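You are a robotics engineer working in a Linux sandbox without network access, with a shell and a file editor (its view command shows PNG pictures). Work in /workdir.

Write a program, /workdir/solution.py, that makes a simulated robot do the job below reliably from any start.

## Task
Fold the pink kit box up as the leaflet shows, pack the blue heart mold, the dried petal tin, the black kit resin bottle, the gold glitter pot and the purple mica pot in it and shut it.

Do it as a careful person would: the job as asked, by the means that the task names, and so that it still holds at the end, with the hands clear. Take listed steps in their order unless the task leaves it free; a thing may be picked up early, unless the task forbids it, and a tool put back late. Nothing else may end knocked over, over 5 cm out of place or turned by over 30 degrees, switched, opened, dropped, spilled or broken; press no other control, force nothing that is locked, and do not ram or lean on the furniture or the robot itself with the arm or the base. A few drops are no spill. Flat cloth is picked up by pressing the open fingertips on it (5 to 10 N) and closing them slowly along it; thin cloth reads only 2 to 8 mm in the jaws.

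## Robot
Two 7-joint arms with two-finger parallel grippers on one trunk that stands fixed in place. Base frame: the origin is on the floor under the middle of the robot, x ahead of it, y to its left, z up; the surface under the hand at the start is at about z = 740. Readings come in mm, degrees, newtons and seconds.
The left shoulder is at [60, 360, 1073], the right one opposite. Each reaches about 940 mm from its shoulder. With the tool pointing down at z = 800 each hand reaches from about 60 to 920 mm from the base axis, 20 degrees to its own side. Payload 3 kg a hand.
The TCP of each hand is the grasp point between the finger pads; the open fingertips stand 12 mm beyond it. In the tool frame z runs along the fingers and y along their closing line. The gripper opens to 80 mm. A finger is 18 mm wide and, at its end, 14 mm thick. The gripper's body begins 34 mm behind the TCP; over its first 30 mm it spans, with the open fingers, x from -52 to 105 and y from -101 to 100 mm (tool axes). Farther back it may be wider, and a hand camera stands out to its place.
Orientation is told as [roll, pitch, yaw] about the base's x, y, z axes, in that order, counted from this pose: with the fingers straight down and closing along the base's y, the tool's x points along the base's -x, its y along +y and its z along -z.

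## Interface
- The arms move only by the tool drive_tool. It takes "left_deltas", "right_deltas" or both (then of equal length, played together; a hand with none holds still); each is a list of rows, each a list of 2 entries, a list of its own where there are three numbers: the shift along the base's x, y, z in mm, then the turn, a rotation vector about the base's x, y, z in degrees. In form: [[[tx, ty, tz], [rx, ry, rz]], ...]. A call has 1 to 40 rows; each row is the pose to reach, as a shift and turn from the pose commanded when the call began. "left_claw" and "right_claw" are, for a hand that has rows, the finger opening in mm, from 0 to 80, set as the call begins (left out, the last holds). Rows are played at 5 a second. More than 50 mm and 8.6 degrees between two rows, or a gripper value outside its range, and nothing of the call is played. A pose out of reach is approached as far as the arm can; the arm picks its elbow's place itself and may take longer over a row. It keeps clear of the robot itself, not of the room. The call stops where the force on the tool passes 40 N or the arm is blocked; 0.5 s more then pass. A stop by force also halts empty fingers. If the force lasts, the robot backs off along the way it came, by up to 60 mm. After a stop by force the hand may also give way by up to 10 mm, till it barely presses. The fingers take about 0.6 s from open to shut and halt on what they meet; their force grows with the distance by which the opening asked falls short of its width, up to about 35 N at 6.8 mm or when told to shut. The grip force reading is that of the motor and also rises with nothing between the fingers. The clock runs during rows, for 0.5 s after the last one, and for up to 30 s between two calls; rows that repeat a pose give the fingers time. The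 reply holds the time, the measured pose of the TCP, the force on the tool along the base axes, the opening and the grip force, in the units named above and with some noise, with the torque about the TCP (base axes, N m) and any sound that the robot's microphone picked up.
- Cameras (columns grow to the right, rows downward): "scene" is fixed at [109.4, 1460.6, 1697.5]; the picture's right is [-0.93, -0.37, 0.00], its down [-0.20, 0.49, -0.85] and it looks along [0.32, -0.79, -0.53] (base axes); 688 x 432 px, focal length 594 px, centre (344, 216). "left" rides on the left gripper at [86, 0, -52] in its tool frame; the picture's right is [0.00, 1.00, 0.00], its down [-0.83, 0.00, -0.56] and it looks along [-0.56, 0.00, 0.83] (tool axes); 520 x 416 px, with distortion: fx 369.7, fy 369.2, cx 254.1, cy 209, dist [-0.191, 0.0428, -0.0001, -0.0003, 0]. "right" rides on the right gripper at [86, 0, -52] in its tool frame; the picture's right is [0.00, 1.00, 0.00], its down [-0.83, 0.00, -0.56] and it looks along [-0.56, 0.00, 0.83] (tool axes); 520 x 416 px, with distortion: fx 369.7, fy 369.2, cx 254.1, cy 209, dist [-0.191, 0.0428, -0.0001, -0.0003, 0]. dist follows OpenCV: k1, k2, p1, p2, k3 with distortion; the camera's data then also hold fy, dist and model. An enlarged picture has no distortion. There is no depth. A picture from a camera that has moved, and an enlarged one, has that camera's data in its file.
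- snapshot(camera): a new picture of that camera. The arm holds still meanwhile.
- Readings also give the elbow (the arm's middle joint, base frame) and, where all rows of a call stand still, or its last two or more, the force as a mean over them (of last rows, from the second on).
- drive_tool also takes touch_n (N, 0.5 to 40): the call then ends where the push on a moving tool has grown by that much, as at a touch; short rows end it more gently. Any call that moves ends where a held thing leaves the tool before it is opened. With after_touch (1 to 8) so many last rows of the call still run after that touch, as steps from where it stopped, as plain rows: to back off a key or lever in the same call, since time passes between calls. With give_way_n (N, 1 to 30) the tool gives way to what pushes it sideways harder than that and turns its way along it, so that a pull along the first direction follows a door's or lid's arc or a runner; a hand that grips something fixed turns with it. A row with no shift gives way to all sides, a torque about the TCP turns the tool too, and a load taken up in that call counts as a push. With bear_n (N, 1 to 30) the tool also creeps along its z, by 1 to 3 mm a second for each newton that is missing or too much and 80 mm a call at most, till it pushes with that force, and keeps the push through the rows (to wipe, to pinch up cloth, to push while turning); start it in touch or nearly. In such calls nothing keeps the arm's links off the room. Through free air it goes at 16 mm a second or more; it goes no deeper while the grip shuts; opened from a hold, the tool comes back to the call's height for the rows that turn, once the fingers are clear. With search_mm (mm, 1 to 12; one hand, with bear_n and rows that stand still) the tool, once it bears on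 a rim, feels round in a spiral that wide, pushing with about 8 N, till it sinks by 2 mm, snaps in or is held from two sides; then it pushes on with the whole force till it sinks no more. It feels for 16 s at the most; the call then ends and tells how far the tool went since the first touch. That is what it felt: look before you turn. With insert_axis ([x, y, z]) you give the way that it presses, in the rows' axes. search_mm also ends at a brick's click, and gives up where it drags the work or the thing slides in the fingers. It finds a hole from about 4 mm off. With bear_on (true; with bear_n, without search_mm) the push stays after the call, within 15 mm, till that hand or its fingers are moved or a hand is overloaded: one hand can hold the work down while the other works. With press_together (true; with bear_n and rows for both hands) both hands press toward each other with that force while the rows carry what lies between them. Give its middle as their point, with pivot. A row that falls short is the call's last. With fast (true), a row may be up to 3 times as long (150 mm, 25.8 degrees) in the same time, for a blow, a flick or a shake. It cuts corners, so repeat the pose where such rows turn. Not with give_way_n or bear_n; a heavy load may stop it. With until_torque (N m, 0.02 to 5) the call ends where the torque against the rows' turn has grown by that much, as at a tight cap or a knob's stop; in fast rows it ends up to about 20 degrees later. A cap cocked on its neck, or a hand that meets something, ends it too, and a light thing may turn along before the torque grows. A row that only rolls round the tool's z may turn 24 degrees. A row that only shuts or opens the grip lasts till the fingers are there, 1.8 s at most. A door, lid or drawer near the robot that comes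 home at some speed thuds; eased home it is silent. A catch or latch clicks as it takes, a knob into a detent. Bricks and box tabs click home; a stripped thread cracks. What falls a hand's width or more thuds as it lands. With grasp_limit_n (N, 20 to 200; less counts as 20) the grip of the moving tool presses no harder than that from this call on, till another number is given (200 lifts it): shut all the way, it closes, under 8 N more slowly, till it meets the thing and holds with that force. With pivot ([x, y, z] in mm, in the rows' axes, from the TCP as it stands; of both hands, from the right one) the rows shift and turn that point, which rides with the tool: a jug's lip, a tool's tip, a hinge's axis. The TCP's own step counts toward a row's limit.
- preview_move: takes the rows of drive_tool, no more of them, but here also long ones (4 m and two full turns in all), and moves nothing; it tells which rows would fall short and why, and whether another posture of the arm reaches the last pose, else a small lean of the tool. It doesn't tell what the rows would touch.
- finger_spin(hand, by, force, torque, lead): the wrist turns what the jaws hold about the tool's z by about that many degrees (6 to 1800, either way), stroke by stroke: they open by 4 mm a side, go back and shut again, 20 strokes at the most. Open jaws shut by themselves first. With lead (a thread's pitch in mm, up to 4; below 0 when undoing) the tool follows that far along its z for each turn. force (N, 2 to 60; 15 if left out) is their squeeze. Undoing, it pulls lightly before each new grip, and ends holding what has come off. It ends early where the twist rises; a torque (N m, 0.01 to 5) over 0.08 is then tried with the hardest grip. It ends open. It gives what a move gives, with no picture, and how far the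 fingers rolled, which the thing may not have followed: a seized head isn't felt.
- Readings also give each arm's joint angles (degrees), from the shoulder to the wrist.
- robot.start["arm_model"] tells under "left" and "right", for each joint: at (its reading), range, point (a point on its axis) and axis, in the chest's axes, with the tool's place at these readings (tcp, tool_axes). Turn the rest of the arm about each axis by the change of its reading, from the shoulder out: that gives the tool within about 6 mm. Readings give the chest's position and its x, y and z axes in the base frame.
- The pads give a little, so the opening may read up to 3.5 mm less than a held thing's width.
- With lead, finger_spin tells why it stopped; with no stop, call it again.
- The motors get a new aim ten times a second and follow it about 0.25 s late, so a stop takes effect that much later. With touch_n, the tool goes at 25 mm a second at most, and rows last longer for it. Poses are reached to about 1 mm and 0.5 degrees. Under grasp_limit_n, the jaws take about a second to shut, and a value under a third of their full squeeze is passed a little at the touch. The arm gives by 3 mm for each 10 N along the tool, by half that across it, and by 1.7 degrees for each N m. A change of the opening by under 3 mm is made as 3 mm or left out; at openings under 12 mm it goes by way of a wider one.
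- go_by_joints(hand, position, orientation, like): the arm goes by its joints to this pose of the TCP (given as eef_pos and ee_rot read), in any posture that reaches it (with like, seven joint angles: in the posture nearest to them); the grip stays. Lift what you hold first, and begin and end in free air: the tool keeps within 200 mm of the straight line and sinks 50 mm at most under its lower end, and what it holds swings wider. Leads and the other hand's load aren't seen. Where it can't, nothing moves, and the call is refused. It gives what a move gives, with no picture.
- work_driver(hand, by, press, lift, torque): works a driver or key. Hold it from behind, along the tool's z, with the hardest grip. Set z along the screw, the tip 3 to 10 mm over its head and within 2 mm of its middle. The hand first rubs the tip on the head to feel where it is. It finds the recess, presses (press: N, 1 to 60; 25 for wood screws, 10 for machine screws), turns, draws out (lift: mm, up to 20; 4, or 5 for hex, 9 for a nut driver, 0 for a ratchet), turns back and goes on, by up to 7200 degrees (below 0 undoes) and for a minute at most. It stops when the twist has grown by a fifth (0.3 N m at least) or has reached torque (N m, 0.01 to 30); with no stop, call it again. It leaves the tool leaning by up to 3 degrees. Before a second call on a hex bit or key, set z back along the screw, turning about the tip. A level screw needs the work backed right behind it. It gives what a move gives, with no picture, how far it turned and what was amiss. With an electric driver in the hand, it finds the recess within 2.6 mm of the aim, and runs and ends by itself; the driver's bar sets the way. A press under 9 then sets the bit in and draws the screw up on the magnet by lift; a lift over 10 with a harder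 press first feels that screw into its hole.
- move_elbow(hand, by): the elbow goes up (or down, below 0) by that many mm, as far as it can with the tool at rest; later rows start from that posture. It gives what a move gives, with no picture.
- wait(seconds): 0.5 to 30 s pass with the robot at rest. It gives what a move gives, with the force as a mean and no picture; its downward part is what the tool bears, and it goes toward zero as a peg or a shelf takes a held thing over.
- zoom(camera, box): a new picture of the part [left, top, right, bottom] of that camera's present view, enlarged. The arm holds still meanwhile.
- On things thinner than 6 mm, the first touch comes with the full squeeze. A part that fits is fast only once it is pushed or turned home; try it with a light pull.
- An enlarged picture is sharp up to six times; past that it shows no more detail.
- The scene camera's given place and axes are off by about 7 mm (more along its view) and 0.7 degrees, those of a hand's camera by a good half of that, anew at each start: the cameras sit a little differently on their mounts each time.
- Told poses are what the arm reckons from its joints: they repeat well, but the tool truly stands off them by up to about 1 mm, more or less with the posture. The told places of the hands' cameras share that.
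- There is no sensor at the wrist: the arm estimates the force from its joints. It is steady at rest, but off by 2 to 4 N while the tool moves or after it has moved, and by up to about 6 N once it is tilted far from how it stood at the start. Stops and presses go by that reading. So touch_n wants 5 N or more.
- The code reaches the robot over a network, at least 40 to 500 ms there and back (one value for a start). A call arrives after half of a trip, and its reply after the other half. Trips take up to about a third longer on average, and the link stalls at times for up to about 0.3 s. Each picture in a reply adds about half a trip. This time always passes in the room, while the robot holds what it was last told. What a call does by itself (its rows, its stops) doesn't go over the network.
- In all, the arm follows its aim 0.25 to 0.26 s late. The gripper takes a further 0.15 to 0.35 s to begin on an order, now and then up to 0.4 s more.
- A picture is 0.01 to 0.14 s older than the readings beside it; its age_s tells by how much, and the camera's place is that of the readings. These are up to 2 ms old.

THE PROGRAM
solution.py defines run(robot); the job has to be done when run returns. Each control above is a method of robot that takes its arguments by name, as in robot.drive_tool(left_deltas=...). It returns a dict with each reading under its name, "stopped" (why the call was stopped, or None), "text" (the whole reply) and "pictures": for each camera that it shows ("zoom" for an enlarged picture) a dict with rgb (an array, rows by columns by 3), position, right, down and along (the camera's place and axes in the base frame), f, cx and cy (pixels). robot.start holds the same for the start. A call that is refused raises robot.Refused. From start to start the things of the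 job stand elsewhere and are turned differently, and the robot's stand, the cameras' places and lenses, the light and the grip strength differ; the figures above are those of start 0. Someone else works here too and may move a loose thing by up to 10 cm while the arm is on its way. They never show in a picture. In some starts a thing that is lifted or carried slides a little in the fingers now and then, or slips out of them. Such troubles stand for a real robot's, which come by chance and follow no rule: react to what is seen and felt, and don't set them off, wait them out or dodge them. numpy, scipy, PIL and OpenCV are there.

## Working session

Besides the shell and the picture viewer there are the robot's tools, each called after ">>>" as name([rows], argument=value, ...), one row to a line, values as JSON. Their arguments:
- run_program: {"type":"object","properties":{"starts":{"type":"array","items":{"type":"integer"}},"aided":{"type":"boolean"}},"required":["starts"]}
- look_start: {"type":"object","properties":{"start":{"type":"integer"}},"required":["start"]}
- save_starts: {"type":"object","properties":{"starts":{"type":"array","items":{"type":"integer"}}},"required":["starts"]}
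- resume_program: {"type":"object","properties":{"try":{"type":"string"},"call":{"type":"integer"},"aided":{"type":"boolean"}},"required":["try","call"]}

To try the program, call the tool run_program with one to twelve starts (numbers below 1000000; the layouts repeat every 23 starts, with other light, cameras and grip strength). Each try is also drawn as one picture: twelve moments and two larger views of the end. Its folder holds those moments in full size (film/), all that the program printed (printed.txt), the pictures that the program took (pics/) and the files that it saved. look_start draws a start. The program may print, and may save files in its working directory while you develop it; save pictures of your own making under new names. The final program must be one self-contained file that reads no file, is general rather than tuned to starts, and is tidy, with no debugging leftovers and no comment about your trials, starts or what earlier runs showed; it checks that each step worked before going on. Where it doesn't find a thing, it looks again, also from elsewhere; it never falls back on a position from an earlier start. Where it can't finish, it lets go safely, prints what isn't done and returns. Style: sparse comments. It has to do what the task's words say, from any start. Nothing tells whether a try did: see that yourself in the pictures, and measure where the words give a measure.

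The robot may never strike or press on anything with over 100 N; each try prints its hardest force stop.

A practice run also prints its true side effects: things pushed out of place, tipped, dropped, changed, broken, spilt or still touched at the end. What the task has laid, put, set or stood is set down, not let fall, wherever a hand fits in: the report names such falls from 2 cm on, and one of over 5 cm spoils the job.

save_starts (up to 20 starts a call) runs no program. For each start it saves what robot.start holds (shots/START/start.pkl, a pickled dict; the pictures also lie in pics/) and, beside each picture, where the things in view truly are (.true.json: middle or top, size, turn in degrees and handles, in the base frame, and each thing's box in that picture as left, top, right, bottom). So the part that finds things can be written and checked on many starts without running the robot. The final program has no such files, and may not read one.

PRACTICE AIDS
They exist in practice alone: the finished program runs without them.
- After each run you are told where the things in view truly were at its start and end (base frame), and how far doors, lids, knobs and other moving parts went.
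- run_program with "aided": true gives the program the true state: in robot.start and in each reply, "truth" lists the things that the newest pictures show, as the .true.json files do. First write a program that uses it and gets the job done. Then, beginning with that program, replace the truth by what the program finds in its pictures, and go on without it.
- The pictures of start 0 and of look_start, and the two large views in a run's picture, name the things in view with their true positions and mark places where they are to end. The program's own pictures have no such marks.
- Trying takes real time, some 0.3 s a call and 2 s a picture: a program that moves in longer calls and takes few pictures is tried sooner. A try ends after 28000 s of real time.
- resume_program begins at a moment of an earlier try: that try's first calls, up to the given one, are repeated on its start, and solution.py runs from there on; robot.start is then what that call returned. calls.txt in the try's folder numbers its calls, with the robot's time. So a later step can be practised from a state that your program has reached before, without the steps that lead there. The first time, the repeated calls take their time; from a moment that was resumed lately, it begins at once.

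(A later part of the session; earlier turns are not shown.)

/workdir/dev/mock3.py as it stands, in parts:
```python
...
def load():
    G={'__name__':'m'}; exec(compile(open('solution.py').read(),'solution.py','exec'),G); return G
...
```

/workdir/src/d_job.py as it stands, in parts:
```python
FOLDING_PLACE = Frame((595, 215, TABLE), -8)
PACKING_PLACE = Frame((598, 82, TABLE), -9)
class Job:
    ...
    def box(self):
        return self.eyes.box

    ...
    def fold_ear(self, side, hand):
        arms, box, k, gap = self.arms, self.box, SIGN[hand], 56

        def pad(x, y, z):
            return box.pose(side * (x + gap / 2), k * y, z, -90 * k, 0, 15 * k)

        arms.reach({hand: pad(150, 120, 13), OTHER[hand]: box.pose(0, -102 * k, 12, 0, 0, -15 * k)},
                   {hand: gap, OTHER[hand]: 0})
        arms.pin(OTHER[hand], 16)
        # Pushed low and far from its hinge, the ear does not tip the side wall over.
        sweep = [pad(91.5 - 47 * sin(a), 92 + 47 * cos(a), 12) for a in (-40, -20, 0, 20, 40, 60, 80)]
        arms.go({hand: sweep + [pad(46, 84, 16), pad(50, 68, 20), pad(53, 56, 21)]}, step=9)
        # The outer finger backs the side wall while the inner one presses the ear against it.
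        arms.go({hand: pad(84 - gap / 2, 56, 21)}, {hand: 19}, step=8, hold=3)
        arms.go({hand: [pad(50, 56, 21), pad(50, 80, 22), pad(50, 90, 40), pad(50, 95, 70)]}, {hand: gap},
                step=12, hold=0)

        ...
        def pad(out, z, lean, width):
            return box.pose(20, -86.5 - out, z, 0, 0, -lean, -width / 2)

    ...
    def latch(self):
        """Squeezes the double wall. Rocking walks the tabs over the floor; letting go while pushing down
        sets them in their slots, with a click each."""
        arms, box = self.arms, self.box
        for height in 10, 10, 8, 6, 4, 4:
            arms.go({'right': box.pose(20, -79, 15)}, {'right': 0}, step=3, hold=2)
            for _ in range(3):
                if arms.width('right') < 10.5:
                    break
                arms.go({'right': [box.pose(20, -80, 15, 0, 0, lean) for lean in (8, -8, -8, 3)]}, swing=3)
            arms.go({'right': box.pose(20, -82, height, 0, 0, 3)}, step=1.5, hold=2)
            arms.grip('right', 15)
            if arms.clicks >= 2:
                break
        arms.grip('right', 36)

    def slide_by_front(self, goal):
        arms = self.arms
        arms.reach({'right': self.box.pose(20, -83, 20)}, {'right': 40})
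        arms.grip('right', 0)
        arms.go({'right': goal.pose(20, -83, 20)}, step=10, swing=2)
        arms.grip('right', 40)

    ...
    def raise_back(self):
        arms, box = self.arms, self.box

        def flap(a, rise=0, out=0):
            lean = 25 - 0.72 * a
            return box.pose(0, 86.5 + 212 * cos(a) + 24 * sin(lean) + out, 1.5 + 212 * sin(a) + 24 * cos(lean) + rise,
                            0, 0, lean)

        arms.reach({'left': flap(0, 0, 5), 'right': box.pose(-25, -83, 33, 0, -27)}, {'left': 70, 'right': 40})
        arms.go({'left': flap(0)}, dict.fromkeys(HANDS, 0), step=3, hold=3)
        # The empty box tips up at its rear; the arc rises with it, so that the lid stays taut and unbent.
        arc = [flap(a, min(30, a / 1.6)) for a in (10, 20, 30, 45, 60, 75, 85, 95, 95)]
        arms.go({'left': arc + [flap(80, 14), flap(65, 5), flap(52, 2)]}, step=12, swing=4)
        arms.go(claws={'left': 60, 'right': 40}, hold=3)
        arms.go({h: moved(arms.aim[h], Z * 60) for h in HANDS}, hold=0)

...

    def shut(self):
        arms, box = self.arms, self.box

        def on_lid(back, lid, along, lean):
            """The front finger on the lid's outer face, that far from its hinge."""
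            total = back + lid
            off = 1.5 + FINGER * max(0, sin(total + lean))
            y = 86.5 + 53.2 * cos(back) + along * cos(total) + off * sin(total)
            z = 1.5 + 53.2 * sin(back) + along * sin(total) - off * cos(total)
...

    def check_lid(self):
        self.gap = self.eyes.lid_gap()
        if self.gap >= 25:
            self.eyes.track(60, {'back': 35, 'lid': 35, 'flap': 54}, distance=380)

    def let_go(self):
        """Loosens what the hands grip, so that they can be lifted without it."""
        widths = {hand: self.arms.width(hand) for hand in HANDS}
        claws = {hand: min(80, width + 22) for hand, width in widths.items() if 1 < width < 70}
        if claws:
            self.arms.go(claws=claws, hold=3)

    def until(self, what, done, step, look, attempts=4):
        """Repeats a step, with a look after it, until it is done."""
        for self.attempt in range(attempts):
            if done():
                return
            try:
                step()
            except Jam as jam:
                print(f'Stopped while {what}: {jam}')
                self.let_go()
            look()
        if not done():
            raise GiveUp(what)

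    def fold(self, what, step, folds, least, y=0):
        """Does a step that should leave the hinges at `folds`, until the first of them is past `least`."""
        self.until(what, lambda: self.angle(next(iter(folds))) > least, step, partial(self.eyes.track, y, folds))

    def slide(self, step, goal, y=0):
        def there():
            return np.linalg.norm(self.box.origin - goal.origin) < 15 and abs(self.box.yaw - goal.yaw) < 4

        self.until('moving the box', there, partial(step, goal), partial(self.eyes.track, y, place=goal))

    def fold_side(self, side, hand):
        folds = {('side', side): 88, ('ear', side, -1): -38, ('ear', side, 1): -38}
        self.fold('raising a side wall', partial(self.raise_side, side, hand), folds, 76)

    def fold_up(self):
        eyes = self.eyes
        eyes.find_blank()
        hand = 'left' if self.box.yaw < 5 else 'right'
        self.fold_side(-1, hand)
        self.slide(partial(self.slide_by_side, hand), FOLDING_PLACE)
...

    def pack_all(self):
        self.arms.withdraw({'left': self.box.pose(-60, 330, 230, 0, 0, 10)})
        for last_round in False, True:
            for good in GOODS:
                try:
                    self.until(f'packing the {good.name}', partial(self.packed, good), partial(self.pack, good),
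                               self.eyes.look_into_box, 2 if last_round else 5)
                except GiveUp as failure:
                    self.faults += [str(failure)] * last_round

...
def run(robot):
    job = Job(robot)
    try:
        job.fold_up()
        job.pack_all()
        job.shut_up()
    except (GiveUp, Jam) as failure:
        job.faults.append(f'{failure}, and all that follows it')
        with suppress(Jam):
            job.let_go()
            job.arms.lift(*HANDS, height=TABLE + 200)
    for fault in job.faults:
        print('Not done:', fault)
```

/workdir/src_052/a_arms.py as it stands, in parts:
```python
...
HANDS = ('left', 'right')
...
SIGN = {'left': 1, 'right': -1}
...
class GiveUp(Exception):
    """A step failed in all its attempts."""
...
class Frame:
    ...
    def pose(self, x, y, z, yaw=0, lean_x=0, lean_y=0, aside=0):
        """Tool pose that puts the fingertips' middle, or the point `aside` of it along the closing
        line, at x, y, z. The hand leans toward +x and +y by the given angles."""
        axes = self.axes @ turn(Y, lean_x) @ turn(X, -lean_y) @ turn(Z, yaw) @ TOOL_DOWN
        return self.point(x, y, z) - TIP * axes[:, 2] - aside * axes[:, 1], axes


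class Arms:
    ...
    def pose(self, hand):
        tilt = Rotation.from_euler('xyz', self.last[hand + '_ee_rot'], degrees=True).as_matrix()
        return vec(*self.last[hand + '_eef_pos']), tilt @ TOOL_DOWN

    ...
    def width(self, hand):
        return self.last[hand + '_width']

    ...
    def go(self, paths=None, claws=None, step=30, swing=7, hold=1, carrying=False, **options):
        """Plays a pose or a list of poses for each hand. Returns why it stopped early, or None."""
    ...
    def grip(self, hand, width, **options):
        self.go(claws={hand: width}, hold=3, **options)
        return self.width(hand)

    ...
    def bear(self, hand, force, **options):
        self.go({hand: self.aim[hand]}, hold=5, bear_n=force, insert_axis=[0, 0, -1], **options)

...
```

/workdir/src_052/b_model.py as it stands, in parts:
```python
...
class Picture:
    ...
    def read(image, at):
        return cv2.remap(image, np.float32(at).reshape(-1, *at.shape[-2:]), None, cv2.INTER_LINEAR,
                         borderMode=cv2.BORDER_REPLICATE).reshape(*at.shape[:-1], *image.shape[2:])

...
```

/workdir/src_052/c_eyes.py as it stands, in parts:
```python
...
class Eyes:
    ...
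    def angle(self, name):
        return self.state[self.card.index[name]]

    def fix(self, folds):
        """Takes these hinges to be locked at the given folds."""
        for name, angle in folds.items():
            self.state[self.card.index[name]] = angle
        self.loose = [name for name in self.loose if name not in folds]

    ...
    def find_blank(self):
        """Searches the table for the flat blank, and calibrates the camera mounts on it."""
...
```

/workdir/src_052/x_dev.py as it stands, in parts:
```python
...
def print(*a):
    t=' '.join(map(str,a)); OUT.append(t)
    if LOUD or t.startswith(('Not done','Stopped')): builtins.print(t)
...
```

```bash
cd /workdir; python3 - <<'E'
p='/workdir/src/d_job.py'; s=open(p).read()
a=s.index("        for height in 10, 10, 8"); b=s.index("    def slide_by_front")
s=s[:a]+'''        for push in 0, 0, 20, 28, 28, 28:
            arms.go({'right': box.pose(20, -79, 15)}, {'right': 0}, step=3, hold=2)
            for _ in range(3):
                if arms.width('right') < 10.5:
                    break
                arms.go({'right': [box.pose(20, -80, 15, 0, 0, lean) for lean in (8, -8, -8, 3)]}, swing=3)
            arms.go({'right': box.pose(20, -82, 10, 0, 0, 3)}, step=1.5, hold=2)
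            if push:
                arms.bear('right', push)
                arms.grip('right', 15, bear_n=push, insert_axis=[0, 0, -1])
            else:
                arms.grip('right', 15)
            if arms.clicks >= 2:
                break
        arms.grip('right', 70)

'''+s[b:]
s=s.replace("""        arms.go({hand: pad(84 - gap / 2, 56, 21)}, {hand: 19}, step=8, hold=3)""","""        # A back ear must stay past square, or it rides on the back wall and blocks it.
        squeezed = 9 if hand == 'left' else 19
        arms.go({hand: pad(93.5 - (squeezed + gap) / 2, 56, 21)}, {hand: squeezed}, step=8, hold=3)""")
open(p,'w').write(s)
E
python3 dev/seed.py "052_start26:112:V('FW WT IW right'); j.arms.go({'right': j.box.pose(20, -88.5, 14, 0, 0, 0, -12)}, step=3, swing=3, hold=0); j.latch(); print(j.arms.clicks); e.track(0)" "052_start26:86:V('RB RS left'); j.fold_ear(1,'left'); e.track(0,{('ear',1,1):90}); j.fold_ear(-1,'left'); e.track(0,{('ear',-1,1):90})"
```

```text
(no output)
```

>>> resume_program(try="052_start26", call=112, aided=true)

```text
start 26: the program ran to its end; ended at 367 s after 21 calls; force stops 0; side effects: none; picture: runs/062_start26/film.png
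truly, at the start (base frame, mm): pink kit box middle [605.0, 142.0, 741.0], turned 5.0 degrees; blue heart mold middle [798.0, -180.0, 757.0], turned -86.0 degrees; pink kit box inside top [605.0, 144.0, 743.0], turned 5.0 degrees; dried petal tin middle [670.0, -201.0, 757.0], turned -78.0 degrees; black kit resin bottle middle [779.0, -97.0, 758.0], turned -77.0 degrees; gold glitter pot middle [691.0, -112.0, 759.0], turned -71.0 degrees; purple mica pot middle [608.0, -132.0, 759.0], turned -89.0 degrees; pink kit box back wall middle [595.0, 255.0, 741.0], turned to -0.0 degrees (shut 90.0, open 0.0); pink kit box right side middle [723.0, 153.0, 741.0], turned to 0.0 degrees (shut 90.0, open 0.0); pink kit box right back ear middle [712.0, 265.0, 741.0], turned to 0.0 degrees (shut 90.0, open 0.0); pink kit box left side middle [487.0, 131.0, 741.0], turned to -0.0 degrees (shut 90.0, open 0.0); pink kit box left back ear middle [477.0, 243.0, 741.0], turned to 0.0 degrees (shut 90.0, open 0.0); pink kit box front wall middle [616.0, 30.0, 741.0], turned to -0.0 degrees (shut 90.0, open 0.0); pink kit box lid middle [585.0, 363.0, 741.0], turned to 0.0 degrees (shut 90.0, open 0.0); pink kit box wall top middle [619.0, 0.0, 741.0], turned to -0.0 degrees (shut 90.0, open 0.0); pink kit box right front ear middle [733.0, 41.0, 741.0], turned to -0.0 degrees (shut 90.0, open 0.0)
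truly, at the end (base frame, mm): pink kit box middle [596.0, 229.0, 742.0], turned -3.0 degrees; blue heart mold middle [798.0, -180.0, 757.0], turned -86.0 degrees; pink kit box inside top [596.0, 231.0, 743.0], turned -3.0 degrees; dried petal tin middle [670.0, -201.0, 757.0], turned -78.0 degrees; black kit resin bottle middle [779.0, -97.0, 758.0], turned -77.0 degrees; gold glitter pot middle [691.0, -112.0, 759.0], turned -71.0 degrees; purple mica pot middle [608.0, -132.0, 759.0], turned -89.0 degrees; pink kit box wall top middle [592.0, 146.0, 795.0], turned to 88.4 degrees (shut 90.0, open 0.0); pink kit box left front ear middle [530.0, 149.0, 768.0], turned to 89.6 degrees (shut 90.0, open 0.0); pink kit box front wall middle [592.0, 142.0, 768.0], turned to 89.5 degrees (shut 90.0, open 0.0); pink kit box inner wall middle [592.0, 149.0, 769.0], turned to 90.9 degrees (shut 90.0, open 0.0); pink kit box right back ear middle [663.0, 313.0, 768.0], turned to 81.7 degrees (shut 90.0, open 0.0); pink kit box lid middle [606.0, 450.0, 741.0], turned to 0.1 degrees (shut 90.0, open 0.0); pink kit box left back ear middle [537.0, 319.0, 768.0], turned to 82.1 degrees (shut 90.0, open 0.0); pink kit box back wall middle [601.0, 342.0, 742.0], turned to -0.1 degrees (shut 90.0, open 0.0); pink kit box right lid wing middle [714.0, 448.0, 742.0], turned to 0.2 degrees (shut 90.0, open 0.0)
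truly, parts that move: pink kit box back wall turns from 90 (shut) to 0 (open) degrees: -0 at the start, -0.8 to -0 on the way, -0.1 at the end; pink kit box right side turns from 90 (shut) to 0 (open) degrees: 0 at the start, 0 to 89.2 on the way, 89.2 at the end; pink kit box right back ear turns from 90 (shut) to 0 (open) degrees: 0 at the start, 0 to 82.1 on the way, 81.7 at the end; pink kit box left side turns from 90 (shut) to 0 (open) degrees: -0 at the start, -0 to 89.2 on the way, 89.2 at the end; pink kit box left back ear turns from 90 (shut) to 0 (open) degrees: 0 at the start, 0 to 82.5 on the way, 82.1 at the end; pink kit box front wall turns from 90 (shut) to 0 (open) degrees: -0 at the start, -0 to 90.6 on the way, 89.5 at the end; pink kit box lid turns from 90 (shut) to 0 (open) degrees: 0 at the start, 0 to 0.1 on the way, 0.1 at the end; pink kit box wall top turns from 90 (shut) to 0 (open) degrees: -0 at the start, -0 to 88.7 on the way, 88.4 at the end
 #113 _run:1269 FW=90 WT=32 IW=124 rF[-2, -4, 7] w24.9 g4 [596.0, 223.0] -3.0 
 #114 _run:1269 FW=91 WT=50 IW=125 rF[0, -2, 0] w11.6 g25 [597.0, 227.0] -4.0 
 #115 _run:1269 FW=90 WT=60 IW=120 rF[-1, 0, 2] w9.0 g28 [596.0, 229.0] -3.0 
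 #116 _run:1269 FW=90 WT=60 IW=120 rF[-3, 2, 8] w9.0 g28 [596.0, 229.0] -3.0 
 #117 latch:893 FW=90 WT=55 IW=117 rF[0, 2, 1] w15.4 g1 [596.0, 226.0] -3.0 
 #118 _run:1269 FW=90 WT=58 IW=121 rF[0, 1, 0] w8.7 g34 [596.0, 229.0] -4.0 
 #119 _run:1269 FW=90 WT=60 IW=120 rF[-2, 1, 7] w9.0 g33 [597.0, 229.0] -3.0 
 #120 latch:893 FW=90 WT=52 IW=119 rF[0, 0, 1] w15.7 g3 [597.0, 226.0] -3.0 
 #121 _run:1269 FW=90 WT=58 IW=122 rF[-1, 1, 1] w8.7 g32 [596.0, 229.0] -3.0 1
 #122 _run:1269 FW=90 WT=60 IW=120 rF[-4, 0, 10] w9.0 g32 [597.0, 229.0] -3.0 
 #123 latch:890 FW=90 WT=60 IW=120 rF[-8, -5, 20] w9.0 g32 [597.0, 229.0] -3.0 
 #124 latch:891 FW=90 WT=69 IW=107 rF[-6, -3, 19] w15.1 g0 [597.0, 228.0] -3.0 
 #125 _run:1269 FW=90 WT=68 IW=112 rF[2, 2, 11] w9.0 g33 [596.0, 230.0] -3.0 1
 #126 _run:1269 FW=90 WT=69 IW=111 rF[-2, 0, 21] w9.0 g32 [596.0, 229.0] -3.0 
 #127 latch:890 FW=90 WT=70 IW=111 rF[-6, -2, 26] w9.0 g33 [596.0, 229.0] -3.0 
 #128 latch:891 FW=90 WT=89 IW=92 rF[-4, 0, 27] w15.1 g0 [596.0, 229.0] -3.0 
   #128 !! grip:172<latch:891 heard: click, click
 #129 latch:896 FW=90 WT=88 IW=91 rF[-1, 1, 0] w69.6 g0 [596.0, 229.0] -3.0 
2
 #130 withdraw:192 FW=90 WT=88 IW=91 rF[-2, 1, -1] w69.6 g0 [596.0, 229.0] -3.0 
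 #131 track:648 FW=90 WT=88 IW=91 rF[-1, 1, -2] w79.5 g0 [596.0, 229.0] -3.0 
#133 t365  RS=90 LF=91 RF=90 FW=88 WT=71(true 88) IW=56(true 91) box 597,230,-2.0 err 1.0,1.5,1.0 q0.93 j3 4 19 cpu3
```

>>> resume_program(try="052_start26", call=86, aided=true)

```text
start 26: the program ran to its end; ended at 295 s after 20 calls; force stops 0; side effects: none; picture: runs/063_start26/film.png
truly, at the start (base frame, mm): pink kit box middle [605.0, 142.0, 741.0], turned 5.0 degrees; blue heart mold middle [798.0, -180.0, 757.0], turned -86.0 degrees; pink kit box inside top [605.0, 144.0, 743.0], turned 5.0 degrees; dried petal tin middle [670.0, -201.0, 757.0], turned -78.0 degrees; black kit resin bottle middle [779.0, -97.0, 758.0], turned -77.0 degrees; gold glitter pot middle [691.0, -112.0, 759.0], turned -71.0 degrees; purple mica pot middle [608.0, -132.0, 759.0], turned -89.0 degrees; pink kit box back wall middle [595.0, 255.0, 741.0], turned to -0.0 degrees (shut 90.0, open 0.0); pink kit box right side middle [723.0, 153.0, 741.0], turned to 0.0 degrees (shut 90.0, open 0.0); pink kit box right back ear middle [712.0, 265.0, 741.0], turned to 0.0 degrees (shut 90.0, open 0.0); pink kit box left side middle [487.0, 131.0, 741.0], turned to -0.0 degrees (shut 90.0, open 0.0); pink kit box left back ear middle [477.0, 243.0, 741.0], turned to 0.0 degrees (shut 90.0, open 0.0); pink kit box front wall middle [616.0, 30.0, 741.0], turned to -0.0 degrees (shut 90.0, open 0.0); pink kit box lid middle [585.0, 363.0, 741.0], turned to 0.0 degrees (shut 90.0, open 0.0); pink kit box wall top middle [619.0, 0.0, 741.0], turned to -0.0 degrees (shut 90.0, open 0.0); pink kit box right front ear middle [733.0, 41.0, 741.0], turned to -0.0 degrees (shut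 90.0, open 0.0)
truly, at the end (base frame, mm): pink kit box middle [598.0, 224.0, 742.0], turned -5.0 degrees; blue heart mold middle [798.0, -180.0, 757.0], turned -86.0 degrees; pink kit box inside top [598.0, 226.0, 743.0], turned -5.0 degrees; dried petal tin middle [670.0, -201.0, 757.0], turned -78.0 degrees; black kit resin bottle middle [779.0, -97.0, 758.0], turned -77.0 degrees; gold glitter pot middle [691.0, -112.0, 759.0], turned -71.0 degrees; purple mica pot middle [608.0, -132.0, 759.0], turned -89.0 degrees; pink kit box left front ear middle [525.0, 144.0, 770.0], turned to 83.8 degrees (shut 90.0, open 0.0); pink kit box lid middle [618.0, 444.0, 741.0], turned to 0.2 degrees (shut 90.0, open 0.0); pink kit box left back ear middle [541.0, 312.0, 770.0], turned to 92.0 degrees (shut 90.0, open 0.0); pink kit box right back ear middle [668.0, 300.0, 770.0], turned to 92.2 degrees (shut 90.0, open 0.0); pink kit box wall top middle [584.0, 82.0, 742.0], turned to 0.3 degrees (shut 90.0, open 0.0); pink kit box back wall middle [608.0, 337.0, 742.0], turned to -0.2 degrees (shut 90.0, open 0.0); pink kit box inner wall middle [582.0, 52.0, 742.0], turned to -0.0 degrees (shut 90.0, open 0.0); pink kit box front wall middle [587.0, 111.0, 742.0], turned to 0.0 degrees (shut 90.0, open 0.0); pink kit box right front ear middle [653.0, 132.0, 769.0], turned to 83.2 degrees (shut 90.0, open 0.0)
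truly, parts that move: pink kit box back wall turns from 90 (shut) to 0 (open) degrees: -0 at the start, -0.4 to -0 on the way, -0.2 at the end; pink kit box right side turns from 90 (shut) to 0 (open) degrees: 0 at the start, 0 to 91.4 on the way, 87 at the end; pink kit box right back ear turns from 90 (shut) to 0 (open) degrees: 0 at the start, 0 to 172 on the way, 92.2 at the end; pink kit box left side turns from 90 (shut) to 0 (open) degrees: -0 at the start, -0 to 89.6 on the way, 85.3 at the end; pink kit box left back ear turns from 90 (shut) to 0 (open) degrees: 0 at the start, 0 to 172 on the way, 92 at the end; pink kit box front wall turns from 90 (shut) to 0 (open) degrees: -0 at the start, -0 to 0.3 on the way, 0 at the end; pink kit box lid turns from 90 (shut) to 0 (open) degrees: 0 at the start, 0 to 0.2 on the way, 0.2 at the end; pink kit box wall top turns from 90 (shut) to 0 (open) degrees: -0 at the start, -0 to 0.3 on the way, 0.3 at the end
 #87 fold_ear:808 RS=86 RB=82 lF[2, 2, 1] w56.0 g0 [594.0, 223.0] -4.0 
 #88 fold_ear:810 RS=86 RB=82 lF[1, 2, 1] w56.0 g0 [594.0, 223.0] -4.0 
 #89 pin:223 RS=86 RB=82 lF[2, 2, 2] w56.0 g0 [594.0, 223.0] -4.0 
 #90 _run:1269 RS=84 RB=132 lF[1, 2, 0] w56.0 g0 [594.0, 223.0] -4.0 
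 #91 _run:1269 RS=91 RB=172 lF[1, 2, 0] w7.5 g11 [594.0, 224.0] -4.0 
 #92 _run:1269 RS=87 RB=92 lF[1, 0, 0] w56.3 g0 [593.0, 224.0] -3.0 
 #93 withdraw:192 RS=87 RB=92 lF[2, 2, 0] w56.3 g0 [592.0, 224.0] -3.0 
 #94 track:648 RB=92 lF[1, 1, 0] w80.0 g0 [592.0, 224.0] -3.0 
#96 t267  RB=91 box 593,224,-2.7 err 0.4,0.6,0.3 q0.94 j3 5 29 cpu2
 #97 fold_ear:808 RS=87 lF[0, 2, 0] w56.0 g0 [592.0, 224.0] -3.0 
 #98 fold_ear:810 RS=87 lF[0, 2, 0] w56.0 g0 [593.0, 224.0] -3.0 
 #99 pin:223 RS=87 lF[0, 2, 0] w56.0 g0 [593.0, 224.0] -3.0 
 #100 _run:1269 RS=87 lF[0, 2, 1] w56.0 g0 [593.0, 224.0] -3.0 
 #101 _run:1269 RS=87 lF[2, -2, 0] w7.5 g10 [593.0, 224.0] -3.0 
 #102 _run:1269 RS=87 lF[0, 2, 0] w56.3 g0 [599.0, 225.0] -5.0 
 #103 withdraw:192 RS=87 lF[0, 1, 0] w56.3 g0 [598.0, 224.0] -5.0 
 #104 track:648 RB=92 lF[0, 2, -1] w80.0 g0 [598.0, 224.0] -5.0 
#106 t293  LB=91 box 598,225,-4.8 err -0.2,0.8,0.2 q0.95 j3 -3 28 cpu2
```

```bash
cd /workdir; python3 - <<'E'
import pickle,glob,numpy as np
for r in sorted(glob.glob('runs/05[12]*')):
    T=pickle.load(open(r+'/trace.pkl','rb')); last={}; out=[]
    for e in T:
        for t in e['reply'].get('truth') or []:
            n=t['name']
            if 'centre' not in t or (n.startswith('pink kit box ') ): continue
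            c=np.array(t['centre'])
            if n in last and np.linalg.norm(c-last[n][0])>18 and not any(k in e['where'] for k in ('slide','set_down')) and not any(k in last[n][2] for k in ('set_down',)):
                out.append(f"{n.split()[-2]} #{last[n][1]}-{e['call']} {e['where'].split(':')[0]}<{e['where'].split('<')[-1].split(':')[0]} {np.round(c-last[n][0]).astype(int).tolist()}")
            last[n]=(c,e['call'],e['where'])
    print(r[5:],'; '.join(out)[:420])
E
```

```text
051_start10 glitter #253-254 pick<pack [94, -20, 0]
051_start13 
051_start4 
051_start5 
051_start6 
051_start8 
052_start11 petal #198-199 pick<pack [69, 1, 0]
052_start14 
052_start16 resin #273-274 shut<shut_up [-21, -15, 0]; kit #275-276 shut<shut_up [-6, -24, 0]; heart #275-276 shut<shut_up [-6, -24, 0]; petal #275-276 shut<shut_up [-6, -24, 0]; resin #275-276 shut<shut_up [-6, -24, 0]; glitter #275-276 shut<shut_up [-6, -24, 0]; mica #275-276 shut<shut_up [-6, -24, 0]
052_start24 
052_start25 resin #262-263 shut<shut_up [-6, -19, 1]; kit #263-264 shut<shut_up [-5, -21, -2]; heart #263-264 shut<shut_up [-5, -21, -1]; petal #263-264 shut<shut_up [-5, -19, -1]; resin #263-264 shut<shut_up [-9, -22, -1]; glitter #263-264 shut<shut_up [-5, -20, -1]; mica #263-264 shut<shut_up [-6, -19, -2]; kit #264-265 shut<shut_up [-3, -19, 0]; heart #264-265 shut<shut_up [-2, -20, 0]; resin #264-265 shut<shut_up [-6, -21, 0
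052_start26 kit #130-131 lift<withdraw [0, -4, 82]; kit #131-132 withdraw<track [1, -21, -89]; kit #163-164 lift<withdraw [-1, -7, 82]; kit #164-165 withdraw<track [2, -22, -81]; kit #196-197 lift<withdraw [-2, -5, 88]; kit #197-198 withdraw<track [2, -23, -89]; kit #229-230 lift<withdraw [-2, -6, 88]; kit #230-231 withdraw<track [2, -12, -89]
052_start30 
052_start32 resin #258-259 shut<shut_up [-18, -21, 0]
052_start38 
052_start42 resin #271-272 shut<shut_up [-24, -21, 0]; kit #273-274 shut<shut_up [-8, -25, 0]; heart #273-274 shut<shut_up [-7, -25, 0]; petal #273-274 shut<shut_up [-8, -26, 0]; resin #273-274 shut<shut_up [-7, -25, 0]; glitter #273-274 shut<shut_up [-7, -25, 0]; mica #273-274 shut<shut_up [-7, -25, 0]; resin #274-275 shut<shut_up [-8, -19, 0]
```

```bash
cd /workdir; python3 - <<'E'
p='/workdir/src/d_job.py'; s=open(p).read(); old=open('/workdir/src_052/d_job.py').read()
a=s.index("    def shut(self)"); b=s.index("    def check_lid")
s=s[:a]+old[old.index("    def shut(self)"):old.index("    def check_lid")]+s[b:]
s=s.replace("for push in 0, 0, 20, 28, 28, 28:","for push in 0, 20, 28, 28, 28, 28:")
s=s.replace("flap(a, min(30, a / 1.6))","flap(a, min(26, a / 1.8))").replace("flap(80, 14)","flap(80, 12)")
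a=s.index("    def let_go(self)"); b=s.index("    def pack_all")
s=s[:a]+'''    def let_go(self):
        """Loosens what the hands grip or straddle, so that they can be lifted without it."""
        arms = self.arms
        claws = {hand: min(80, arms.width(hand) + 22) for hand in HANDS
                 if 11 < arms.width(hand) < 70 or arms.width(hand) > 1 and arms.last[hand + '_gripper_force'] > 5}
        if claws:
            arms.go(claws=claws, hold=3)

    def until(self, what, done, step, look, attempts=4, stops=3, prepare=None):
        """Repeats a step, with a look after it, until it is done. Tries that are stopped count apart."""
        attempt = stop = 0
        while not done():
            if attempt == attempts or stop == stops:
                raise GiveUp(what)
            if prepare:
                prepare()
            self.attempt = attempt
            try:
                step()
                attempt += 1
            except Jam as jam:
                print(f'Stopped while {what}: {jam}')
                stop += 1
                self.let_go()
            look()

    def slide(self, step, goal, y=0, slack=15):
        def there():
            return np.linalg.norm(self.box.origin - goal.origin) < slack and abs(self.box.yaw - goal.yaw) < slack / 3.5

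        self.until('moving the box', there, partial(step, goal), partial(self.eyes.track, y, place=goal))

    def fold(self, what, step, folds, done, prepare=None, y=0, distance=320):
        """Does a step that should leave the hinges at `folds`. `done` is a test, or the least fold of the first."""
        look = partial(self.eyes.track, y, folds, distance=distance)
        test = done if callable(done) else lambda: self.angle(next(iter(folds))) > done
        self.until(what, test, step, look, stops=9, prepare=prepare)

    def fold_side(self, side, hand, prepare=None):
        folds = {('side', side): 88, ('ear', side, -1): -38, ('ear', side, 1): -38}
        self.fold('raising a side wall', partial(self.raise_side, side, hand), folds, 76, prepare)

    def fold_tray(self):
        self.eyes.find_blank()
        first = 'left' if self.box.yaw < 5 else 'right'
        self.fold_side(-1, first)
        self.slide(partial(self.slide_by_side, first), FOLDING_PLACE)
        recentre = partial(self.slide, partial(self.slide_by_side, 'left'), FOLDING_PLACE, slack=28)
        self.fold_side(1, 'left', recentre)
        for hand, rest in ('left', 92), ('right', 82):
            for side in 1, -1:
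                self.fold('folding an ear in', partial(self.fold_ear, side, hand), {('ear', side, SIGN[hand]): rest},
                          rest - 9, recentre)
        self.fold('creasing the inner wall', self.crease_inner_wall, {'top': 66, 'inner': 7},
                  lambda: self.angle('top') + self.angle('inner') > 50, recentre, -30)
        rolled = {'front': 89.5, 'top': 83, 'inner': 96, ('ear', -1, -1): 90, ('ear', 1, -1): 90}
        try:
            self.fold('latching the inner wall', self.roll_front, rolled,
                      lambda: self.angle('front') > 80 and self.arms.clicks >= 2, recentre)
        except GiveUp as failure:
            if self.angle('front') < 80:
                raise
            self.faults.append(f'{failure}: it stands, but its tabs were not heard to click')
        self.eyes.fix({**rolled, ('side', -1): 89, ('side', 1): 89})

    def fold_lid(self):
        fold = partial(self.fold, prepare=partial(self.slide, self.slide_by_front, PACKING_PLACE, 130), y=130)
        for side in 1, -1:
            fold('folding a wing', partial(self.crease_wing, side), {('wing', side): 95}, 85)
        fold('folding the flap', self.crease_flap, {'flap': 57}, 38)
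        self.fold('raising the back wall', self.raise_back, {'back': 30, 'lid': 4, 'flap': 47},
                  lambda: self.angle('back') + self.angle('lid') > 12, y=60, distance=360)

'''+s[b:]
s=s.replace("        job.fold_up()\n","        job.fold_tray()\n        job.fold_lid()\n")
open(p,'w').write(s)
E
bash mk.sh a_arms.py b_model.py c_goods.py c_eyes.py d_job.py x_dev.py; python3 dev/mock3.py 0 3 7 2>&1 | cut -c1-220 | grep -v "^  took\|^blue\|^dried\|^black\|^gold\|^purple"
```

```text
0 rows 2074 []
   reach:181<fold_ear:808<fold_tray:1123 ['box c141@8/12 p141 r590 x436', 'box c141@12/16 p150 r547 x402']
   fold_ear:813<fold_tray:1123 ['box c59@22/23 p86 r414 x443', 'box c59@22/23 p70 r574 x408']
3 rows 2099 []
   reach:181<raise_side:786<fold_side:1112 ['wall c61@14/18 p80 r508 x446']
   land:210<crease:754<raise_side:788 ['wall c60@2/3 p80 r476 x447']
   land:212<crease:754<raise_side:788 ['wall c60@4/9 p81 r479 x447']
   crease:775<raise_side:788<fold_side:1112 ['wall c28@32/40 p51 r519 x446']
   reach:181<fold_ear:808<fold_tray:1123 ['box c141@8/12 p141 r590 x436', 'box c141@12/16 p150 r547 x402']
   fold_ear:813<fold_tray:1123 ['box c59@22/23 p86 r414 x443', 'box c59@22/23 p70 r574 x408']
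7 rows 2102 []
   reach:181<fold_ear:808<fold_tray:1123 ['box c141@8/12 p141 r590 x436', 'box c141@12/16 p150 r547 x402']
   fold_ear:813<fold_tray:1123 ['box c59@22/23 p86 r414 x443', 'box c59@22/23 p70 r574 x408']
```

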